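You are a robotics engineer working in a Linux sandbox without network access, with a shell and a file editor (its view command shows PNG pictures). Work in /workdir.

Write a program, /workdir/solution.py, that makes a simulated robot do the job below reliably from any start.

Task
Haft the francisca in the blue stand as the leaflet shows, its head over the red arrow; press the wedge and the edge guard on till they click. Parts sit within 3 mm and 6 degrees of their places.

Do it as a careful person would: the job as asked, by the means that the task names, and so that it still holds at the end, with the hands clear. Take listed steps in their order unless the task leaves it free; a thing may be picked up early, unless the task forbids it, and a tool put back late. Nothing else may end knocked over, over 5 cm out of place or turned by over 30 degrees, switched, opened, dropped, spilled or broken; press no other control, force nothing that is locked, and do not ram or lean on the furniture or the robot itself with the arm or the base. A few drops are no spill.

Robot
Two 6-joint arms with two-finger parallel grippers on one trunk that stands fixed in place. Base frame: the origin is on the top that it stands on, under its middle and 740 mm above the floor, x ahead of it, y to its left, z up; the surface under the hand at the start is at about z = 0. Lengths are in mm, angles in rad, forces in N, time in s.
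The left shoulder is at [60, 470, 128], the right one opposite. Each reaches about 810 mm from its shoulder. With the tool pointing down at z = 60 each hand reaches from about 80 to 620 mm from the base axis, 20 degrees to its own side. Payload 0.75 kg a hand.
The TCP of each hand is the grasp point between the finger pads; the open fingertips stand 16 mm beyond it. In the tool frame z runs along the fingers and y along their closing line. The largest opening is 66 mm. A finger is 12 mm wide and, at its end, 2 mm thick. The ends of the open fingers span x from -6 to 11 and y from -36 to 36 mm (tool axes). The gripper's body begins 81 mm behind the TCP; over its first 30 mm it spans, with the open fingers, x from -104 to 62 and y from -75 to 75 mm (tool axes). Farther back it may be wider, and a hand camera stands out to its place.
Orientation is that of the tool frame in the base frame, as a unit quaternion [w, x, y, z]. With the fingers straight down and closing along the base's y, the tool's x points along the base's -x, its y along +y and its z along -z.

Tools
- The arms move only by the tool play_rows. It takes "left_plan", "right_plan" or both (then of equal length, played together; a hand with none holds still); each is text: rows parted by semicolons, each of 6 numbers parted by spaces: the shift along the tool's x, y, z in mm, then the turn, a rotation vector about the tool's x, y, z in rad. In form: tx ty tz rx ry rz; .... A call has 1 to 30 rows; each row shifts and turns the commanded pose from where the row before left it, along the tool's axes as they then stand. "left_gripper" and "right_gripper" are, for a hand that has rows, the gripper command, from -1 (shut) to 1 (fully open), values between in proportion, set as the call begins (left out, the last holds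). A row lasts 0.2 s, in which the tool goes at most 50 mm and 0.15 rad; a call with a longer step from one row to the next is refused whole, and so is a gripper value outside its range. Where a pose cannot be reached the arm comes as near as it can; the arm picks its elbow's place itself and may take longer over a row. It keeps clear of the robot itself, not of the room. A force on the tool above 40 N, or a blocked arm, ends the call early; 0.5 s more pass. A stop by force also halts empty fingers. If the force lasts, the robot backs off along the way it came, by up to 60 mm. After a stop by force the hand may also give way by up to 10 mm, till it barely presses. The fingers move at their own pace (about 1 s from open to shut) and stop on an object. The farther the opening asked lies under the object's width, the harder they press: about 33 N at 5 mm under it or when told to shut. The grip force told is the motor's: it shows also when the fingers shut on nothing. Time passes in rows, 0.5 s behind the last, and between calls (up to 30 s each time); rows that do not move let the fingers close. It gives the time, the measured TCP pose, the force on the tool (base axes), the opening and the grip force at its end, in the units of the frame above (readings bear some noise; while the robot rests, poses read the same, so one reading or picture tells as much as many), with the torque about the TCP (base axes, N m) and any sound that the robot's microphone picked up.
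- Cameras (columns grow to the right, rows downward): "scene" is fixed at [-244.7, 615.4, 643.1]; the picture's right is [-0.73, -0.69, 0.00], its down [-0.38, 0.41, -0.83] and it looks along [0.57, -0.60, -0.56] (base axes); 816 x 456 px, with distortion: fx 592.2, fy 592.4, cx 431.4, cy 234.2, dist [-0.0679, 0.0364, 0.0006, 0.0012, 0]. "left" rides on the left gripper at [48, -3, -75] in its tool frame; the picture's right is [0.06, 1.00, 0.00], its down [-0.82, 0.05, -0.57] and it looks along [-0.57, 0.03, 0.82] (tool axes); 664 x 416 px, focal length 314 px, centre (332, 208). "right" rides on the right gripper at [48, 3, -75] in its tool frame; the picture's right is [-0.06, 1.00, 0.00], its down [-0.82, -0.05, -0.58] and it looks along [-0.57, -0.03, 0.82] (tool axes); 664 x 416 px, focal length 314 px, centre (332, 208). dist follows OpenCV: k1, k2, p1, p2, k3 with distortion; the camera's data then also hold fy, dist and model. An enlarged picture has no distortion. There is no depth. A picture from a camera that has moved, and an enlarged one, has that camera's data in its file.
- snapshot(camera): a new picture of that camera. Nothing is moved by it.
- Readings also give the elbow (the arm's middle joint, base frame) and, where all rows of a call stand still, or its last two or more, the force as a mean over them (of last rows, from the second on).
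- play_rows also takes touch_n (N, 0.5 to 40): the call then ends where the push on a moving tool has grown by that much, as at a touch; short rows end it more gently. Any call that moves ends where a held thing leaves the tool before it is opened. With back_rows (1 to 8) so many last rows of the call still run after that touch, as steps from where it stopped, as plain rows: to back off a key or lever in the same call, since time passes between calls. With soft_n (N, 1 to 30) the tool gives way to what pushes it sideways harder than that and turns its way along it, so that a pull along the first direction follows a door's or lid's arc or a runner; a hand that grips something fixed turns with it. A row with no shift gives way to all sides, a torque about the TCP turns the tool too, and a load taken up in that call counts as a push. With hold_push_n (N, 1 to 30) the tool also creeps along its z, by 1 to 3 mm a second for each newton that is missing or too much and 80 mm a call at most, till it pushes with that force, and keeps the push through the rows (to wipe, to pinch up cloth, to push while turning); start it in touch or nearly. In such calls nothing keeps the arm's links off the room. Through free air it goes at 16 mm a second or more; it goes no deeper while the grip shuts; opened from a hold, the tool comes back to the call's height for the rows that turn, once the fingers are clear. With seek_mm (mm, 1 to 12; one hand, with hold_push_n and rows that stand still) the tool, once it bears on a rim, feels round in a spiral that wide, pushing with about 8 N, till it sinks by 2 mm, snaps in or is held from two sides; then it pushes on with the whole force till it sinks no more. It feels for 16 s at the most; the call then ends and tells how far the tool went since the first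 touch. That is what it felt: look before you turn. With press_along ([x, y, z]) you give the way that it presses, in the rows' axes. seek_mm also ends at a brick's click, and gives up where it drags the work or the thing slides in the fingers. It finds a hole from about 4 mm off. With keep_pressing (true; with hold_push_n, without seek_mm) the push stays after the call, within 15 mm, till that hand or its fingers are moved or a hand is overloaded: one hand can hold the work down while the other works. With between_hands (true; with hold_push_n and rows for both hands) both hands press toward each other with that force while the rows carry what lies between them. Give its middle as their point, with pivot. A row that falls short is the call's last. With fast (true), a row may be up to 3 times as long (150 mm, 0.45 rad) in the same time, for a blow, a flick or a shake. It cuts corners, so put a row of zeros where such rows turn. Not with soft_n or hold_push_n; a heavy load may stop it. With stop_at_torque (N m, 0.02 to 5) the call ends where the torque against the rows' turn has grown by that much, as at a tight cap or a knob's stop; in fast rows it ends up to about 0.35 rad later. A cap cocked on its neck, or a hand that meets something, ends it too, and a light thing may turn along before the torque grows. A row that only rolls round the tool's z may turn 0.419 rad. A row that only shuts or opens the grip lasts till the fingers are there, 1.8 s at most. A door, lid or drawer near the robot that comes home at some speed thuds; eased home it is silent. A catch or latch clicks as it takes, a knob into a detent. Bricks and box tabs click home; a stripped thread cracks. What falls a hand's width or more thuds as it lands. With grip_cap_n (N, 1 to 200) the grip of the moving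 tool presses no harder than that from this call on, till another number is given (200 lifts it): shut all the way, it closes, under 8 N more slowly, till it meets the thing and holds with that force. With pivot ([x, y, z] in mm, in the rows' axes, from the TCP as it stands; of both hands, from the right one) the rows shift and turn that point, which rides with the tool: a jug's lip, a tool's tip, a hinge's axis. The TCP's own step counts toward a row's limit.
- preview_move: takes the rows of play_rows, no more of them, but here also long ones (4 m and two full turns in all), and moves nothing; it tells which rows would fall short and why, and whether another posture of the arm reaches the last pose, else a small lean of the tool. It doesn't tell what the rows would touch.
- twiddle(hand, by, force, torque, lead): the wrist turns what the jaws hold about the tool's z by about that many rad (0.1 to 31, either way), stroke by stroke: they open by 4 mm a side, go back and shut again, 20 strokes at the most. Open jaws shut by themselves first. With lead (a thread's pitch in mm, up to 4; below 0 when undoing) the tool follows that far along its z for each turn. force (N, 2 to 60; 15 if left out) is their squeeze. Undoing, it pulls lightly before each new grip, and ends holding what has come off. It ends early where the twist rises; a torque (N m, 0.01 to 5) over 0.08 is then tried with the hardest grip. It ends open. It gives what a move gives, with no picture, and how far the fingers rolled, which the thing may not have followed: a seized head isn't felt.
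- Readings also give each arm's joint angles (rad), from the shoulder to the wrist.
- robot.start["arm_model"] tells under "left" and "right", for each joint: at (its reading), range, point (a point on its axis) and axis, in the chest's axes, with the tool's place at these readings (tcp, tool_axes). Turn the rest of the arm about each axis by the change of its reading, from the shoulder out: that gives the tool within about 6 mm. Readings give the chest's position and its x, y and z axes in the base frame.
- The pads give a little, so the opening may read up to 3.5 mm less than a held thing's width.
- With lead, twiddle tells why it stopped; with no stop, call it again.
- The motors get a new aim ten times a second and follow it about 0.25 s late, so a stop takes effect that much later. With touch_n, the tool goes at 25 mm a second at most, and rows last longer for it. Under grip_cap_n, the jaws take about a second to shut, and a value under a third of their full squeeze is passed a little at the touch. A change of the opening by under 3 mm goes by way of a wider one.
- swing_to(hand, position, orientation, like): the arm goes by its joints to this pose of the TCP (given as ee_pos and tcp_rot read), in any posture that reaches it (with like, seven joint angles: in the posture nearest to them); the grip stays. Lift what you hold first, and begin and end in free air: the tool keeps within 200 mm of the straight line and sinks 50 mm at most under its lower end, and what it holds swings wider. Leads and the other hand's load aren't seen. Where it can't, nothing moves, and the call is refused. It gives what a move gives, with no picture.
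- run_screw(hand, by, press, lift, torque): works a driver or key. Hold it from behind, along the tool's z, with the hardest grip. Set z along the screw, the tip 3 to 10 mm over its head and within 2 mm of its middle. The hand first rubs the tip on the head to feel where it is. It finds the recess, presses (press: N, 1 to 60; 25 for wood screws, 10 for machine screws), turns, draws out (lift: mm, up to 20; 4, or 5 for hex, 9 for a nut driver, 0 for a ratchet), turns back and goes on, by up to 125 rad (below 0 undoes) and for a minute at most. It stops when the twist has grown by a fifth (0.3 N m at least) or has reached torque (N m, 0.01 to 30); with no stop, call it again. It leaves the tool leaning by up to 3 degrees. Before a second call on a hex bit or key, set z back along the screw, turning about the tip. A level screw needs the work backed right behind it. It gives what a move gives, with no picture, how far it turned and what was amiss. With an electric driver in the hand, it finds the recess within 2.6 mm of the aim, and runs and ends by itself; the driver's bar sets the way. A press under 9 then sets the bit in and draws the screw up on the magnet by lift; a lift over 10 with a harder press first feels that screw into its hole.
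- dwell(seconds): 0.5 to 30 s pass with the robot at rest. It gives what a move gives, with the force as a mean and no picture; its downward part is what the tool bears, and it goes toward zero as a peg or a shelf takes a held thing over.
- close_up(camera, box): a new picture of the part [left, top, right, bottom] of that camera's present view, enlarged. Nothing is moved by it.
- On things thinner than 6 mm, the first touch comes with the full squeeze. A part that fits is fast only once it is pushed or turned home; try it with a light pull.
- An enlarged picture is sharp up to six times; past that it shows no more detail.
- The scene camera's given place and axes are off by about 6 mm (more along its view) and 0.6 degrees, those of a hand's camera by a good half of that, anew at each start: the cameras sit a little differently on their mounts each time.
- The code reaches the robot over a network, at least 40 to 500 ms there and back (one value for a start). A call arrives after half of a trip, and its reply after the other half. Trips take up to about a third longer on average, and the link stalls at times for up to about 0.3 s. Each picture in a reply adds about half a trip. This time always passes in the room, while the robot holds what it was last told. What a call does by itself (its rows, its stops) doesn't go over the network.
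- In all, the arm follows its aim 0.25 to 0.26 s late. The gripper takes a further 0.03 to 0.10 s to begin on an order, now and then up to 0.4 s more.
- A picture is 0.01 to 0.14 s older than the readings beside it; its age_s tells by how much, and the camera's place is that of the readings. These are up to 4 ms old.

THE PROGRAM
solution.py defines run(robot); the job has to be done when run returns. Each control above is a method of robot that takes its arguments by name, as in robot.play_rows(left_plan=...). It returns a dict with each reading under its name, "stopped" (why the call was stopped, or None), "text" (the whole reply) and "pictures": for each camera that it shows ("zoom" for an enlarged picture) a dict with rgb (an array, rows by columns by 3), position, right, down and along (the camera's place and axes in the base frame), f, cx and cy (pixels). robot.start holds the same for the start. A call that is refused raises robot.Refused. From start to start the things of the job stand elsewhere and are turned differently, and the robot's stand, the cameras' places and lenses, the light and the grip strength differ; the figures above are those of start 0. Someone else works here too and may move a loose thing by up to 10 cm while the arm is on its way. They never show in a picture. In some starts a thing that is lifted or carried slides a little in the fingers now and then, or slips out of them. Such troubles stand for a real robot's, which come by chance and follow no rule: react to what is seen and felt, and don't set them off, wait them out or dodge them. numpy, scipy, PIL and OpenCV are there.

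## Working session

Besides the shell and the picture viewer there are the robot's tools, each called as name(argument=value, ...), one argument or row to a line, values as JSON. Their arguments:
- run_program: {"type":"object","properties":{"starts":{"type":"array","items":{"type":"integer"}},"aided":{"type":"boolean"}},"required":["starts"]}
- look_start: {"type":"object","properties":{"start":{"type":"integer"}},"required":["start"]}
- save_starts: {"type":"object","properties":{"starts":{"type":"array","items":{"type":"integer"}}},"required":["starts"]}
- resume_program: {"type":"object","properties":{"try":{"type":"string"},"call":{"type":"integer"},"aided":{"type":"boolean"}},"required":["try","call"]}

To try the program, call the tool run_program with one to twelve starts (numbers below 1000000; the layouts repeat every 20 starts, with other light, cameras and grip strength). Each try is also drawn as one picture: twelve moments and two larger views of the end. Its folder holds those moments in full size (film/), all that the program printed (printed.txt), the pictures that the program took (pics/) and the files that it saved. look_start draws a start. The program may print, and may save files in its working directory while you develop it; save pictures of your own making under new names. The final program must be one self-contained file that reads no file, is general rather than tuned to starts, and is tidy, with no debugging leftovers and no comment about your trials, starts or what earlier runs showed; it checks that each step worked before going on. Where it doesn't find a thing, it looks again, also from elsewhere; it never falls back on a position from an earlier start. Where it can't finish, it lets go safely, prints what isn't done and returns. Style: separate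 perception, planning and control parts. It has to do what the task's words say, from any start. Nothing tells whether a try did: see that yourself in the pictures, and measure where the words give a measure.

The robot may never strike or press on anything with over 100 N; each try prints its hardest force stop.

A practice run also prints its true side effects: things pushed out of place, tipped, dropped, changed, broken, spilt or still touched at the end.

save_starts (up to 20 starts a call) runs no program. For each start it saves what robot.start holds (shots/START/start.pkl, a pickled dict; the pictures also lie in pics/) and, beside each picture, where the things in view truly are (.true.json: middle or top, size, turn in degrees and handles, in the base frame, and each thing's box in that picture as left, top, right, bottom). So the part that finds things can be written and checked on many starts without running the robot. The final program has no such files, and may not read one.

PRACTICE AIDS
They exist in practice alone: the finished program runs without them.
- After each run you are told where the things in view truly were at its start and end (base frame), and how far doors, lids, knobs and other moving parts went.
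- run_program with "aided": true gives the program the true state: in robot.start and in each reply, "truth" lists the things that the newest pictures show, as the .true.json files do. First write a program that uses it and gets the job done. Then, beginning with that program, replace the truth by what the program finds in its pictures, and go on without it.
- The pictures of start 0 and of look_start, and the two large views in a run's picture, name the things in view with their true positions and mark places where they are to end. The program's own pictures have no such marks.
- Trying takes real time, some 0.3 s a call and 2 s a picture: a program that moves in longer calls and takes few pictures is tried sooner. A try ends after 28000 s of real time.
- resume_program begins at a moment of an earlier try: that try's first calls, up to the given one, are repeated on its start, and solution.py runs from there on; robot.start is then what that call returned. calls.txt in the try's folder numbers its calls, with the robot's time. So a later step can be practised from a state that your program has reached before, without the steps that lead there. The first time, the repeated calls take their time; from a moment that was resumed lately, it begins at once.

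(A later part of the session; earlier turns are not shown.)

```bash
cd /workdir; ls; ls dev; wc -l dev/src/*.py; cat solution.py; cat dev/mk.sh; cat dev/t30.py
```

```text
dev
pics
runs
shots
solution.py
start0
__pycache__
a.txt
b.txt
bp.py
colours.pkl
d17.pkl
dump.py
dv.py
e1.py
e10.py
e11.py
e12.py
e13.py
e14.py
e15.py
e16.py
e17.py
e18.py
e19.py
e2.py
e20.py
e21.py
e3.py
e4.py
e5.py
e6.py
e7.py
e8.py
e9.py
ex.py
full.py
kin0.py
lag.py
lib.py
log0.py
mk.sh
mont.py
ov.py
pb.py
rp.py
shape.py
src
sub.py
t1.py
t10.py
t11.py
t12.py
t13.py
t14.py
t15.py
t16.py
t17.py
t18.py
t19.py
t2.pkl
t2.py
t20.py
t21.py
t22.py
t23.py
t24.py
t25.py
t26.py
t27.py
t28.py
t29.py
t3.py
t30.py
t31.py
t32.py
t4.pkl
t4.py
t40.py
t41.py
t42.py
t43.py
t44.py
t45.py
t46.py
t5.pkl
t5.py
t6.py
t7.py
t8.py
t9.py
vw.py
xp.py
   171 dev/src/a_geom.py
    73 dev/src/b_mesh.py
   172 dev/src/c_models.py
   305 dev/src/d_fit.py
   133 dev/src/d_paint.py
   237 dev/src/e_world.py
    78 dev/src/f_eyes.py
   291 dev/src/f_find.py
   132 dev/src/g_plan.py
   296 dev/src/h_grasp.py
    58 dev/src/i_search.py
   148 dev/src/k_control.py
   103 dev/src/l_survey.py
   333 dev/src/m_handle.py
    81 dev/src/n_job.py
  2611 total
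import sys
sys.path.insert(0,'/workdir/dev')
def run(robot):
    import full
    full.main(robot)
#!/bin/bash
cat > /workdir/solution.py <<EOT
import sys
sys.path.insert(0,'/workdir/dev')
def run(robot):
    import $1
    $1.main(robot)
EOT
from dv import *
hp=lambda t:(round(np.arctan2(t[1,2],t[0,2])/DEG),round(-np.arcsin(t[2,2])/DEG))
for s in map(int,sys.argv[1:]):
    st=pickle.load(open(f'../shots/{s}/start.pkl','rb')); w=World(st,st['pictures']); from_truth(w,full(s)); pl=Planner(w); t0=time.time(); log=[]
    def do(c):
        p=c.part; log.append('%s%s %s %.1f'%(p.kind,'' if c.spot is None else '>'+str(P(c.spot).round().astype(int)),c.side[0],c.cost))
        if c.spot is None: p.put(p.seat()); p.fitted=True
        else: p.put(c.spot); p.moves+=1
    for p in w.parts:
        pl.choose_ring(p)
        for k in range(5):
            c=pl.next_carry(p)
            if c is None: log.append('!!'+p.kind); break
            if c.spot is None: break
            do(c)
    log.append('|')
    for p in w.parts:
        while not p.fitted:
            c=pl.next_carry(p)
            if c is None: log.append('!!'+p.kind); p.put(p.seat()); p.fitted=True; break
            do(c)
    print(s,round(time.time()-t0),'; '.join(log),flush=True)
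```

```bash
cd /workdir/dev; cat full.py; cat src/a_geom.py src/b_mesh.py src/c_models.py
```

```text
"""dev runner: the real job with logging"""
from dv import *
import lib,traceback
LOG=None; N=[0]; T0=time.time(); LIMIT=2700
def log(*a): print(*a,file=LOG,flush=True)
def wrap(cls,name,before=None,after=None):
    f=getattr(cls,name)
    def g(self,*a,**k):
        ctx=before(self,*a,**k) if before else None
        r=f(self,*a,**k)
        if after: after(self,r,ctx,*a,**k)
        return r
    setattr(cls,name,g)
def pic(name,views,bodies,w):
    ims=[overlay(v,bodies,w.known_parts()+w.fixtures,count=200) for v in views]; N[0]+=1
    h=max(i.shape[0] for i in ims); cv2.imwrite('o%03d_%s.jpg'%(N[0],name),np.hstack([np.pad(i,((0,h-i.shape[0]),(0,0),(0,0))) for i in ims])[:,:,::-1]); return N[0]
def ms(c): a,b,t=c.miss(); return 'short %.1f off %.1f turn %.1f'%(a,b,t/DEG)
TR={}
def tr(r,p):
    """estimate less truth"""
    c=apply(p.t,p.mesh.middle); T=[t for t in r.last.get('truth',[]) if p.kind==t['name'].split()[-1]]
    if not T: return ''
    t=min(T,key=lambda t:np.linalg.norm(c-t['centre'])); y=np.arctan2(p.t[1,0],p.t[0,0])/DEG; tilt=angle_between(p.t[:3,2],Z*np.sign(p.t[2,2]))/DEG
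    return 'E%s y%.0f t%.0f/%s'%((c-t['centre']).round(1),(y-t['yaw']+90)%180-90,tilt,t['tilt'])
def instrument(r):
    def m_after(e,f,ctx,views,bodies,nodes):
        if not nodes: return
        k=pic(bodies[0].kind,views,bodies+e.world.fixtures,e.world)
        log('   fit',k,*['%s %s %s'%(b.kind,np.array([f.support(b,v) for v in views]),tr(r,b)) for b,t in zip(bodies,ctx[0]) if not b.fitted or b is bodies[0].base],'L %.2f'%likeness(f,bodies[0],e.world.bodies()),'arm',*['%.1f/%.1f'%(distance(t,a.t)[0],distance(t,a.t)[1]/DEG) for a,t in zip(e.world.arms.values(),ctx[1]) if a.node in f.free])
    wrap(Eyes,'measure',lambda e,v,b,n:([x.t for x in b],[a.t for a in e.world.arms.values()]),m_after)
    wrap(Eyes,'locate_hand',lambda e,s,v:e.world.arms[s].t,lambda e,x,c,s,v:log('  locate',s,x,G(c,e.world.arms[s].t)))
    wrap(Finder,'identify',None,lambda f,x,c,paint,pt,v:log('  identify',paint,pt.round(),len(v),x))
    wrap(Survey,'search',None,lambda s,x,c:log(' found',*['\n    %s %s %s'%(p.kind,P(p.t),tr(r,p)) for p in s.world.parts if not p.fitted and p.kind not in PLACES],'stand',P(s.world.stand.t),'call',r.n))
    wrap(Arm,'travel',lambda a,*g:r.n,lambda a,x,c,*g:log('  travel',a.side,P(a.state.t).round(),'err %.1f'%min(distance(t,a.state.t)[0] for t in g),'call',r.n))
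    def h_before(h):
        c=h.carry; log('CARRY',h.part.kind,h.side,'cost %.1f'%c.cost,'spot',None if c.spot is None else P(c.spot),'w %.0f open %.0f back %.0f'%(c.width,c.opening,c.back),'grasp',P(c.grasp),'call',r.n,'t',r.last.get('clock'))
    wrap(Handler,'run',h_before)
    wrap(Handler,'take',lambda h:h.part.t@h.carry.grasp,lambda h,x,c:log('  take',G(c,h.arm.state.t),'width',h.arm.state.width))
    def ch(h,x,c,v): log('   hold',pic('hold',v,[h.part],h.world) if len(v)==1 else '',round(likeness(Fit(v,[h.part],[],(1.2,),h.world.bodies()),h.part,h.world.bodies()),2),G(c,h.part.t),h.arm.state.width,tr(r,h.part))
    wrap(Handler,'check_hold',lambda h,v:h.part.t,ch)
    wrap(Handler,'measure',None,lambda h,x,c,g:log('  measure gate',g,ms(h.carry),'lean %.0f'%(distance(pose(),h.carry.lean)[1]/DEG)))
    wrap(Handler,'advance',None,lambda h,x,c,e,s:log('  advance',e,x,ms(h.carry),h.arm.state.force))
    wrap(Handler,'press',lambda h,*a:r.n,lambda h,x,c,*a:log('  press',r.n-c,ms(h.carry),h.arm.state.force,h.world.sounds))
    wrap(Handler,'inspect',None,lambda h,x,c:log('  inspect',x,ms(h.carry),'twists',np.array([p.twist()/DEG for p in h.world.fitted_parts()+[h.part]]).round(1)))
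    wrap(Handler,'align',lambda h,g:r.n,lambda h,x,c,g:log('  aligned',r.n-c,ms(h.carry)))
    def adv(j):
        j.k=getattr(j,'k',0)+1
        if time.time()-T0>LIMIT: raise KeyboardInterrupt
        pickle.dump((j.k,r.n,j.world,j.eyes.samples,j.prepared,{h:(a.joints,a.aim,a.aim_known) for h,a in j.arms.items()},r.start['pictures'] if 0 else {c:{**p,'rgb':np.zeros_like(p['rgb'])} for c,p in r.start['pictures'].items()}),open('state%02d.pkl'%j.k,'wb')); log('STATE',j.k,'call',r.n)
    wrap(Job,'advance',adv)
    def att(j,action):
        def f():
            try: action()
            except Trouble: raise
            except Exception: log(traceback.format_exc()); print('EXC'); raise
        return att0(j,f)
    att0=Job.attempt; Job.attempt=att
    tinit=Trouble.__init__
    def ti(self,*a): log('  !! TROUBLE',*a,'call',r.n); Exception.__init__(self,*a)
    Trouble.__init__=ti
def main(robot):
    global LOG,T0
    T0=time.time()
    os.system('cp -r /workdir/dev/src src'); LOG=open('dev.txt','w'); r=Rec(robot); instrument(r); t0=time.time(); c0=time.process_time()
    resume=open('/workdir/dev/resume.txt').read().strip() if os.path.exists('/workdir/dev/resume.txt') else ''
    try:
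        if resume:
            k,n,w,samples,prep,arms,lens=pickle.load(open(resume,'rb')); r.n=n; r.start=dict(r.start,pictures=lens)
            j=Job.__new__(Job); j.k=k-1; j.world=w; j.eyes=Eyes(r,w); j.eyes.samples=samples; j.arms={h:Arm(r,w,h) for h in HANDS}; j.prepared=prep
            for h,a in j.arms.items(): a.joints,a.aim,a.aim_known=arms[h]
            j.survey=Survey(w,j.eyes,j.arms); j.survey.calibrated=True; j.troubles=collections.Counter(); j.planner=Planner(w)
            lib.Job=lambda robot:j
        lib.run(r)
    except BaseException: traceback.print_exc(file=sys.stdout)
    print('calls',r.n,'real',round(time.time()-t0),'cpu',round(time.process_time()-c0))
"""Hafts the francisca: haft, ring, grip, ring, collar, head, then wedge and edge guard.

Parts of this file: geometry and kinematics, models of the things, perception, planning,
control, and the job itself. Lengths are in mm, poses are 4x4 matrices in the base frame.
"""
import collections
import contextlib
import copy
import functools
import itertools
import operator
import re

import cv2
import numpy as np
from scipy.spatial.transform import Rotation

# ======================================================================================
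# Geometry and kinematics
# ======================================================================================

X, Y, Z = np.eye(3)
DEG = np.pi / 180
first = operator.itemgetter(0)


def unit(v):
    v = np.asarray(v, float)
    return v / max(np.linalg.norm(v), 1e-12)


def cross(a, b):
    a, b = np.asarray(a, float), np.asarray(b, float)
    return np.stack([a[..., 1] * b[..., 2] - a[..., 2] * b[..., 1],
                     a[..., 2] * b[..., 0] - a[..., 0] * b[..., 2],
                     a[..., 0] * b[..., 1] - a[..., 1] * b[..., 0]], -1)


def exp_rot(w):
    return cv2.Rodrigues(np.array(w, float))[0]


def log_rot(rot):
    return Rotation.from_matrix(rot).as_rotvec()


def axis_rot(k, a):
    i, j = (k + 1) % 3, (k + 2) % 3
    rot = np.zeros(np.shape(a) + (3, 3))
    rot[..., k, k] = 1
    rot[..., i, i] = rot[..., j, j] = np.cos(a)
    rot[..., j, i], rot[..., i, j] = np.sin(a), -np.sin(a)
    return rot


rot_x, rot_y, rot_z = (functools.partial(axis_rot, k) for k in range(3))


def angle_between(a, b):
    return float(np.arccos(np.clip(unit(a) @ unit(b), -1, 1)))


def turn_onto(a, b):
    """The smallest rotation that takes direction a to direction b."""
    return exp_rot(unit(cross(a, b)) * angle_between(a, b))


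def pose(p=(0, 0, 0), rot=np.eye(3)):
    t = np.zeros(np.broadcast_shapes(np.shape(p)[:-1], np.shape(rot)[:-2]) + (4, 4))
    t[..., :3, :3], t[..., :3, 3], t[..., 3, 3] = rot, p, 1
    return t


def inv(t):
    return np.linalg.inv(t)


def apply(t, points):
    points = np.asarray(points, float)
    if t.ndim == 2:
        return points @ t[:3, :3].T + t[:3, 3]
    return points @ np.swapaxes(t[..., :3, :3], -1, -2) + t[..., None, :3, 3]


def shifted(t, d):
    return pose(t[..., :3, 3] + d, t[..., :3, :3])


def turned(t, w, about):
    """The pose t turned by the rotation vector w about a point."""
    rot = exp_rot(w)
    return pose(about + rot @ (t[:3, 3] - about), rot @ t[:3, :3])


def step(t, d):
    """The pose t moved by a shift and a rotation vector in its own axes."""
    return t @ pose(d[:3], exp_rot(d[3:]))


def gap(a, b):
    """The step that leads from pose a to pose b."""
    d = inv(a) @ b
    return np.r_[d[:3, 3], log_rot(d[:3, :3])]


def distance(a, b):
    d = gap(a, b)
    return np.linalg.norm(d[:3]), np.linalg.norm(d[3:])


def spread(x0, x1, y0, y1, z, nx, ny):
    """A level grid of points."""
    return np.array([(x, y, z) for x in np.linspace(x0, x1, nx) for y in np.linspace(y0, y1, ny)], float)


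def tool_rot(heading, pitch, roll=0.0):
    """Tool axes for fingers that point along a heading, pitched below the level."""
    return rot_z(heading) @ rot_y(np.pi / 2 + pitch) @ rot_z(roll)


HANDS = ("left", "right")
OTHER = {"left": "right", "right": "left"}
SIDE = {"left": -1.0, "right": 1.0}
SHOULDER = {"left": np.array([60.0, 470.0, 128.0]), "right": np.array([60.0, -470.0, 128.0])}
UPPER_ARM, FOREARM, HAND_LENGTH = np.array([60.0, 0.0, 300.0]), 300.0, 199.7
JOINT_LOW = np.array([-1.0, -1.0, 0.55, -2.75, 0.28, -2.85])
JOINT_HIGH = np.array([2.2, 1.15, 2.9, 2.75, 2.08, 2.85])


def arm_frames(hand, q):
    """Frames of the upper arm, the forearm and the tool for six joint angles."""
    s, q = SIDE[hand], np.moveaxis(q, -1, 0)
    upper = rot_z(s * q[0]) @ rot_y(q[1])
    elbow = SHOULDER[hand] + upper @ UPPER_ARM
    fore = upper @ rot_y(q[2])
    tool = fore @ rot_z(s * q[3]) @ rot_y(q[4]) @ rot_z(s * q[5])
    tcp = elbow + fore[..., 2] * FOREARM + tool[..., 2] * HAND_LENGTH
    return pose(SHOULDER[hand], upper), pose(elbow, fore), pose(tcp, tool)


def forward(hand, q):
    return arm_frames(hand, q)[2]


def jacobian(hand, q):
    """Shift and turn of the tool, in the base's axes, for each joint's turn."""
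    s = SIDE[hand]
    upper, fore, tool = arm_frames(hand, q)
    wrist = fore[:3, 3] + fore[:3, 2] * FOREARM
    axes = np.array([s * Z, upper[:3, 1], upper[:3, 1], s * fore[:3, 2],
                     (fore[:3, :3] @ rot_z(s * q[3]))[:, 1], s * tool[:3, 2]])
    points = np.array([upper[:3, 3], upper[:3, 3], fore[:3, 3], wrist, wrist, wrist])
    return np.vstack([cross(axes, tool[:3, 3] - points).T, axes.T])


def inverse(hand, t):
    """Joint angles for tool poses, with the wrist bent its usual way; stretched where out of reach."""
    s = SIDE[hand]
    w = t[..., :3, 3] - t[..., :3, 2] * HAND_LENGTH - SHOULDER[hand]
    heading, out = np.arctan2(w[..., 1], w[..., 0]), np.hypot(w[..., 0], w[..., 1])
    a, lean = np.linalg.norm(UPPER_ARM), np.arctan2(UPPER_ARM[0], UPPER_ARM[2])
    bend = np.arccos(np.clip(((w * w).sum(-1) - a * a - FOREARM ** 2) / (2 * a * FOREARM), -1, 1))
    lift = np.arctan2(out, w[..., 2]) - np.arctan2(FOREARM * np.sin(bend), a + FOREARM * np.cos(bend)) - lean
    m = np.swapaxes(rot_z(heading) @ rot_y(lift + bend + lean), -1, -2) @ t[..., :3, :3]
    return np.stack([s * heading, lift, bend + lean, s * np.arctan2(m[..., 1, 2], m[..., 0, 2]),
                     np.arccos(np.clip(m[..., 2, 2], -1, 1)), s * np.arctan2(m[..., 2, 1], -m[..., 2, 0])], -1)


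def joint_room(q):
    """How far the joints are from the ends of their useful ranges (rad; below 0 outside)."""
    return np.minimum(q - JOINT_LOW, JOINT_HIGH - q).min(-1)


# ======================================================================================
# Models of the things
# ======================================================================================

class Mesh:
    """Closed shells of triangles, good to within slack, with the edges that can show and specks spread over them."""

    def __init__(self, *shells, slack=0.15):
        points, faces, paints, self.slack = [], [], [], slack
        for v, f, paint in shells:
            faces.append(f + sum(len(p) for p in points))
            points.append(v)
            paints.append(np.full(len(f), paint))
        self.v, self.f, self.paint = np.vstack(points), np.vstack(faces), np.concatenate(paints)
        a, b, c = (self.v[self.f[:, i]] for i in range(3))
        normal = cross(b - a, c - a)
        self.normal = normal / np.maximum(np.linalg.norm(normal, axis=1, keepdims=True), 1e-12)
        self.offset = (self.normal * a).sum(1)
        ends = np.sort(self.f[:, [0, 1, 1, 2, 2, 0]].reshape(-1, 2), axis=1)
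        order = np.lexsort((ends[:, 1], ends[:, 0]))
        edges, sides = ends[order[::2]], (order // 3).reshape(-1, 2)
        fold = (self.normal[sides[:, 0]] * self.normal[sides[:, 1]]).sum(1)
        bent = fold < 0.99995
        self.edges, self.sides, self.sharp = edges[bent], sides[bent], fold[bent] < 0.83
        self.outward = self.normal[self.sides].sum(1) / np.maximum(1 + fold[bent, None], 0.5)
        self.low, self.high = self.v.min(0), self.v.max(0)
        self.middle = (self.low + self.high) / 2
        self.radius = np.linalg.norm(self.v - self.middle, axis=1).max()
        random, areas = np.random.default_rng(0), np.linalg.norm(normal, axis=1)
        self.speck_faces = random.choice(len(areas), 900, p=areas / areas.sum())
        self.specks = (random.dirichlet(np.ones(3), 900)[..., None] * self.v[self.f[self.speck_faces]]).sum(1)


def loft(loops, paint, closed=False, place=None):
    """A shell through equally long loops of points: capped at both ends, or closed on itself."""
    n, m = len(loops[0]), len(loops)
    v = np.vstack(loops).astype(float)
    i, j = np.arange(n), (np.arange(n) + 1) % n
    faces = []
    for k in range(m if closed else m - 1):
        a, b = k * n, (k + 1) % m * n
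        faces += [np.c_[a + i, a + j, b + j], np.c_[a + i, b + j, b + i]]
    if not closed:
        k, top = np.arange(1, n - 1), (m - 1) * n
        faces += [np.c_[0 * k, k + 1, k], np.c_[0 * k + top, top + k, top + k + 1]]
    f = np.vstack(faces)
    if (cross(v[f[:, 0]], v[f[:, 1]]) * v[f[:, 2]]).sum() < 0:
        f = f[:, ::-1]
    return (v if place is None else apply(place, v)), f, paint


def oval(a, b, z, n=32):
    t = np.arange(n) * 2 * np.pi / n
    return np.c_[a * np.cos(t), b * np.sin(t), np.full(n, float(z))]


def prism(outline, z0, z1, paint, place=None):
    outline = np.array(outline, float)
    return loft([np.c_[outline, np.full(len(outline), float(z))] for z in (z0, z1)], paint, place=place)


def box(x0, x1, y0, y1, z0, z1, paint, place=None):
    return prism([(x0, y0), (x1, y0), (x1, y1), (x0, y1)], z0, z1, paint, place)


def turned_shell(profile, paint, closed=False, place=None, n=32):
    """A shell of oval sections, each given as its two half-axes and its height."""
    return loft([oval(a, b, z, n) for a, b, z in profile], paint, closed, place)


WOOD, WALNUT, BLUE, PAPER, STEEL, BLACK, BRASS, RUST, RED = range(9)


# The fixtures' frame has its origin on the table under the socket; the arrow points along -y.
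# The parts' frames have z along the haft and x along the oval's long axis, toward the edge.

HAFT_SHOULDER, HAFT_TIP = 235.5, 312.0
ARROW_SHELL = prism([(0, -101.1), (17, -76.4), (5.9, -76.4), (5.9, -43), (-5.9, -43), (-5.9, -76.4), (-17, -76.4)],
                    8, 8.1, RED)
ARROW = Mesh(ARROW_SHELL)


def stand_mesh():
    bolts = [turned_shell([(7.2, 7.2, 8), (7.2, 7.2, 12.8)], STEEL, place=pose((x, y, 0)), n=6)
             for x in (-37, 37) for y in (-102, 47)]
    socket = turned_shell([(21.3, 25.8, 8), (21.3, 25.8, 15.8), (15.7, 20.3, 15.8), (14.7, 19.2, 8.1)], BLUE, True)
    return Mesh(box(-50, 50, -115, 60, 0, 8, BLUE), socket, ARROW_SHELL, *bolts)


def cradle_mesh():
    blocks = [box(x0, x1, y - 7.5, y + 7.5, z0, z1, WALNUT) for y in (-80, 85)
              for x0, x1, z0, z1 in ((-144, -96, 4, 13), (-144, -139.6, 13, 20.5), (-100.4, -96, 13, 20.5))]
    return Mesh(box(-144, -96, -114.5, 92, 0, 4, WALNUT), *blocks)


def haft_mesh():
    profile = [(16, 11.4, 0), (18, 13.4, 3.2), (18, 13.4, 68), (15, 10.9, 68), (15, 10.9, 235.5),
               (12.5, 8.5, 235.5), (12.5, 8.5, 306.8), (10.3, 6.3, 312)]
    slot = [slab(-a, a, -b, b, z) for a, b, z in ((12.4, 1.0, 286), (11.9, 2.5, 306.8), (9.1, 2.9, 312))]
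    return Mesh(turned_shell(profile, WOOD, n=40), loft(slot, WOOD))


def head_mesh():
    sections = []
    for x, low, high in ((17, 2.9, 34.5), (36, 11.4, 36.3), (55, 15.3, 43.5), (75, 14.3, 55.4),
                         (96, 6.8, 69.8), (116.5, -2.2, 80.2)):
        xs = np.array([116.5, 120.1, 121.4, 120.1, 116.5]) if x > 100 else np.full(5, x)
        zs, half = np.linspace(low, high, 5), 7.9 - 0.062 * (xs - 17)
        sections.append(np.vstack([np.c_[xs, -half, zs], np.c_[xs, half, zs][::-1]]))
    eye = turned_shell([(19.7, 13.7, 0), (19.7, 13.7, 37.6), (14, 9.8, 37.6), (14, 9.8, 0)], STEEL, True)
    return Mesh(eye, box(-23, -17, -7.9, 7.9, 1.8, 36, STEEL), loft(sections, STEEL))


def tube_mesh(a, b, inner_a, inner_b, length, paint, slack=0.2):
    profile = [(a, b, -length / 2), (a, b, length / 2), (inner_a, inner_b, length / 2), (inner_a, inner_b, -length / 2)]
    return Mesh(turned_shell(profile, paint, True, n=36), slack=slack)


def slab(x0, x1, y0, y1, z):
    return np.array([(x0, y0, z), (x1, y0, z), (x1, y1, z), (x0, y1, z)], float)


def guard_mesh():
    channel = [(44.6, 4.1, 7), (44.6, 4.1, -13.4), (49.2, 7.35, -13.4), (49.2, 7.35, 7), (48, 7.35, 7.3)]
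    spine = [(45.8 + 2.2 * np.cos(a), 5.15 + 2.2 * np.cos(a), 11.3 + 2.2 * np.sin(a)) for a in np.arange(5) * np.pi / 8]
    return Mesh(loft([slab(-a, a, -b, b, z) for a, b, z in channel + spine], RED))


def finger_mesh(side, sections):
    return Mesh(loft([slab(x0, x1, side * y0, side * y1, z) for x0, x1, y0, y1, z in sections], BLACK))


FIXTURES = {
    "stand": stand_mesh(),
    "left board": Mesh(box(-70, 80, 140, 340, 0, 10, WALNUT),
                       turned_shell([(8, 11.5, 10), (8, 11.5, 24)], WALNUT, place=pose((45, 290.5, 0)), n=16)),
    "right board": Mesh(box(-90, 80, -405, -215, 0, 10, WALNUT), box(-62, -38, -275, -235, 10, 23.6, WALNUT),
                        turned_shell([(13.8, 18, 10), (13.8, 18, 34.3), (8.5, 12.5, 34.3), (8.5, 12.5, 70)], WALNUT,
                                     place=pose((35, -255, 0)), n=24)),
    "cradle": cradle_mesh(),
}
MESHES = {
    "haft": haft_mesh(),
    "ring": tube_mesh(18.7, 14.7, 16.2, 12.2, 14, BRASS),
    "grip": tube_mesh(18.85, 14.95, 16.3, 12.4, 90, RUST, 0.4),
    "collar": tube_mesh(16.7, 12.6, 13.6, 9.4, 28, RUST),
    "head": head_mesh(),
    "wedge": Mesh(loft([slab(-10, 10, -0.8, 0.8, 0), slab(-10, 10, -3.5, 3.5, 43)], WALNUT)),
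    "guard": guard_mesh(),
}
FINGER_TIPS = [finger_mesh(s, [(-1, 8.8, 0, 1.3, 16), (-16, 19.3, 3.4, 21.7, -34)]) for s in (1, -1)]
FINGER_ROOTS = [finger_mesh(s, [(-16, 20, 2.5, 21, -30), (-22, 29, 2.5, 24, -41), (-26, 32, 2.5, 26, -49),
                                (-26, 30, 2.5, 26, -57), (-20, 23, 2.5, 26, -62), (-20, 23, 2.5, 26, -81)])
                for s in (1, -1)]


class Solid:
    """A box, with its four edges along z rounded, that stands for a thing in tests of clearance."""

    def __init__(self, x0, x1, y0, y1, z0, z1, rounding=0.0, place=pose()):
        self.t = place @ pose(((x0 + x1) / 2, (y0 + y1) / 2, (z0 + z1) / 2))
        self.half, self.rounding = np.abs([x1 - x0, y1 - y0, z1 - z0]) / 2, rounding

    def moved(self, t):
        other = copy.copy(self)
        other.t = t @ self.t
        return other

    def distance(self, points):
        d = np.abs((points - self.t[:3, 3]) @ self.t[:3, :3]) - self.half
        flat = d[:, :2] + self.rounding
        side = np.hypot(*np.maximum(flat, 0).T) + np.minimum(flat.max(1), 0) - self.rounding
        return np.hypot(np.maximum(side, 0), np.maximum(d[:, 2], 0)) + np.minimum(np.maximum(side, d[:, 2]), 0)

    def surface(self, spacing):
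        """Points spread over the solid's faces."""
        grid = np.array(list(itertools.product(*(np.linspace(-h, h, int(2 * h / spacing) + 2) for h in self.half))))
        grid = grid[np.isclose(np.abs(grid), self.half).any(1)]
        core = np.clip(grid[:, :2], self.rounding - self.half[:2], self.half[:2] - self.rounding)
        out = np.linalg.norm(grid[:, :2] - core, axis=1, keepdims=True)
        grid[:, :2] = core + (grid[:, :2] - core) * np.minimum(self.rounding / np.maximum(out, 1e-9), 1)
        return apply(self.t, grid)

    def shell(self):
        a, b, h = self.half
        if self.rounding:
            return turned_shell([(a, b, -h), (a, b, h)], BLACK, place=self.t, n=12)
        return box(-a, a, -b, b, -h, h, BLACK, self.t)


def rod(a, b, z0, z1, place=pose()):
    return Solid(-a, a, -b, b, z0, z1, min(a, b), place)


SOLIDS = {
    "haft": [rod(18, 13.4, 0, 68), rod(15, 10.9, 68, 235.5), rod(12.5, 8.5, 235.5, 312)],
    "ring": [rod(18.7, 14.7, -7, 7)],
    "grip": [rod(18.5, 14.6, -45, 45)],
    "collar": [rod(16.5, 12.4, -14, 14)],
    "head": [Solid(-23, 19.7, -13.7, 13.7, 0, 37.6, 12), Solid(17, 56, -7, 7, 8, 42), Solid(55, 90, -5, 5, 11, 62),
             Solid(88, 121, -3, 3, -2, 80)],
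    "wedge": [Solid(-10, 10, -3.2, 3.2, 0, 43)],
    "guard": [Solid(-49, 49, -7.4, 7.4, -13.7, 13.7)],
}
TUBES, CLICKING = ("ring", "grip", "collar"), ("wedge", "guard")
HALF_TURNS = [pose(), pose(rot=rot_z(np.pi)), pose(rot=rot_x(np.pi)), pose(rot=rot_y(np.pi))]
SYMMETRIES = {"haft": HALF_TURNS[:2], "ring": HALF_TURNS, "grip": HALF_TURNS, "collar": HALF_TURNS,
              "head": HALF_TURNS[:1], "wedge": HALF_TURNS[:2], "guard": HALF_TURNS[:2]}
FIXTURE_SOLIDS = [
    Solid(-50, 50, -115, 60, -20, 8), rod(21.3, 25.8, 0, 15.8),
    *(rod(7, 7, 0, 12.8, pose((x, y, 0))) for x in (-37, 37) for y in (-102, 47)),
    Solid(-70, 80, 140, 340, -20, 10), rod(8, 11.5, 0, 24, pose((45, 290.5, 0))),
    Solid(-90, 80, -405, -215, -20, 10), Solid(-62, -38, -275, -235, 0, 23.6),
    rod(13.8, 18, 0, 34.3, pose((35, -255, 0))), rod(8.5, 12.5, 0, 70, pose((35, -255, 0))),
    Solid(-144, -96, -114.5, 92, -20, 4), Solid(-144, -96, -87.5, -72.5, 0, 20.5), Solid(-144, -96, 77.5, 92.5, 0, 20.5),
]
PLACES = {"haft": pose((-120, 130, 25), rot_x(np.pi / 2) @ rot_z(0.21)),
          "head": pose((35, -255, 34.5), rot_z(-np.pi / 2)), "wedge": pose((-50, -255, 10), rot_z(-np.pi / 2))}

PANEL = pose((0, -96.4, 6.1), rot_x(-0.522))
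LEAFLET = Mesh(box(-211, 211, 0, 1, 0, 293.5, PAPER, PANEL))
LEAFLET_SOLIDS = [Solid(-211, 211, 0, 40, -7, 294, place=PANEL), Solid(-211, 211, -60, 97, 0, 60),
                  Solid(-211, 211, 20, 97, 0, 200)]

TABLE = Solid(-900, 1500, -1500, 1500, -400, 0)
WALLS = [Solid(690, 1500, -1500, 1500, 0, 1500), Solid(-900, 1500, -1500, -622, 0, 1500),
         Solid(-900, 1500, 622, 1500, 0, 1500)]
TRUNK = [rod(50, 50, 0, 44), Solid(-36, 36, -36, 36, 44, 100, 15), rod(24, 24, 0, 700, pose((-3, 0, 103), rot_y(-19 * DEG)))]
ARM_BASES = [solid.moved(pose(SHOULDER[hand] * [1, 1, 0])) for hand in HANDS
             for solid in (rod(116, 116, 0, 14), rod(72, 72, 0, 80), Solid(-205, 0, -60, 60, 0, 58))]
ARM_KEEP_OUTS = [rod(118, 118, 0, 95, pose(SHOULDER[hand] * [1, 1, 0])) for hand in HANDS]

UPPER_ARM_SOLIDS = [Solid(-32, 32, -50, 50, -45, 70), Solid(-18, 18, -19, 19, 70, 250), Solid(-22, 75, -38, 38, 250, 322)]
FOREARM_SOLIDS = [Solid(-22, 22, -38, 38, -20, 70), Solid(-20, 20, -24, 24, 70, 230), Solid(-30, 30, -36, 36, 230, 320)]
GRIPPER_SOLIDS = [Solid(-28, 30, -75, 75, -108, -81), Solid(-32, 32, -32, 32, -200, -108),
                  Solid(-104, -55, -26, 26, -147, -100, 8), Solid(-55, -30, -15, 15, -150, -115),
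                  Solid(30, 64, -13, 13, -93, -69)]
LINK_SOLIDS = (UPPER_ARM_SOLIDS, FOREARM_SOLIDS, GRIPPER_SOLIDS)
LINK_MESHES = [Mesh(*(solid.shell() for solid in solids)) for solids in LINK_SOLIDS]
TRUNK_MESH = Mesh(*(solid.shell() for solid in TRUNK + ARM_BASES))
TRUNK_FOOT = Mesh(turned_shell([(50, 50, 0), (50, 50, 43)], STEEL))
OPEN, SHUT = 66.0, 2.0
PAD = np.array([3.5, 0.0, 8.0])
```

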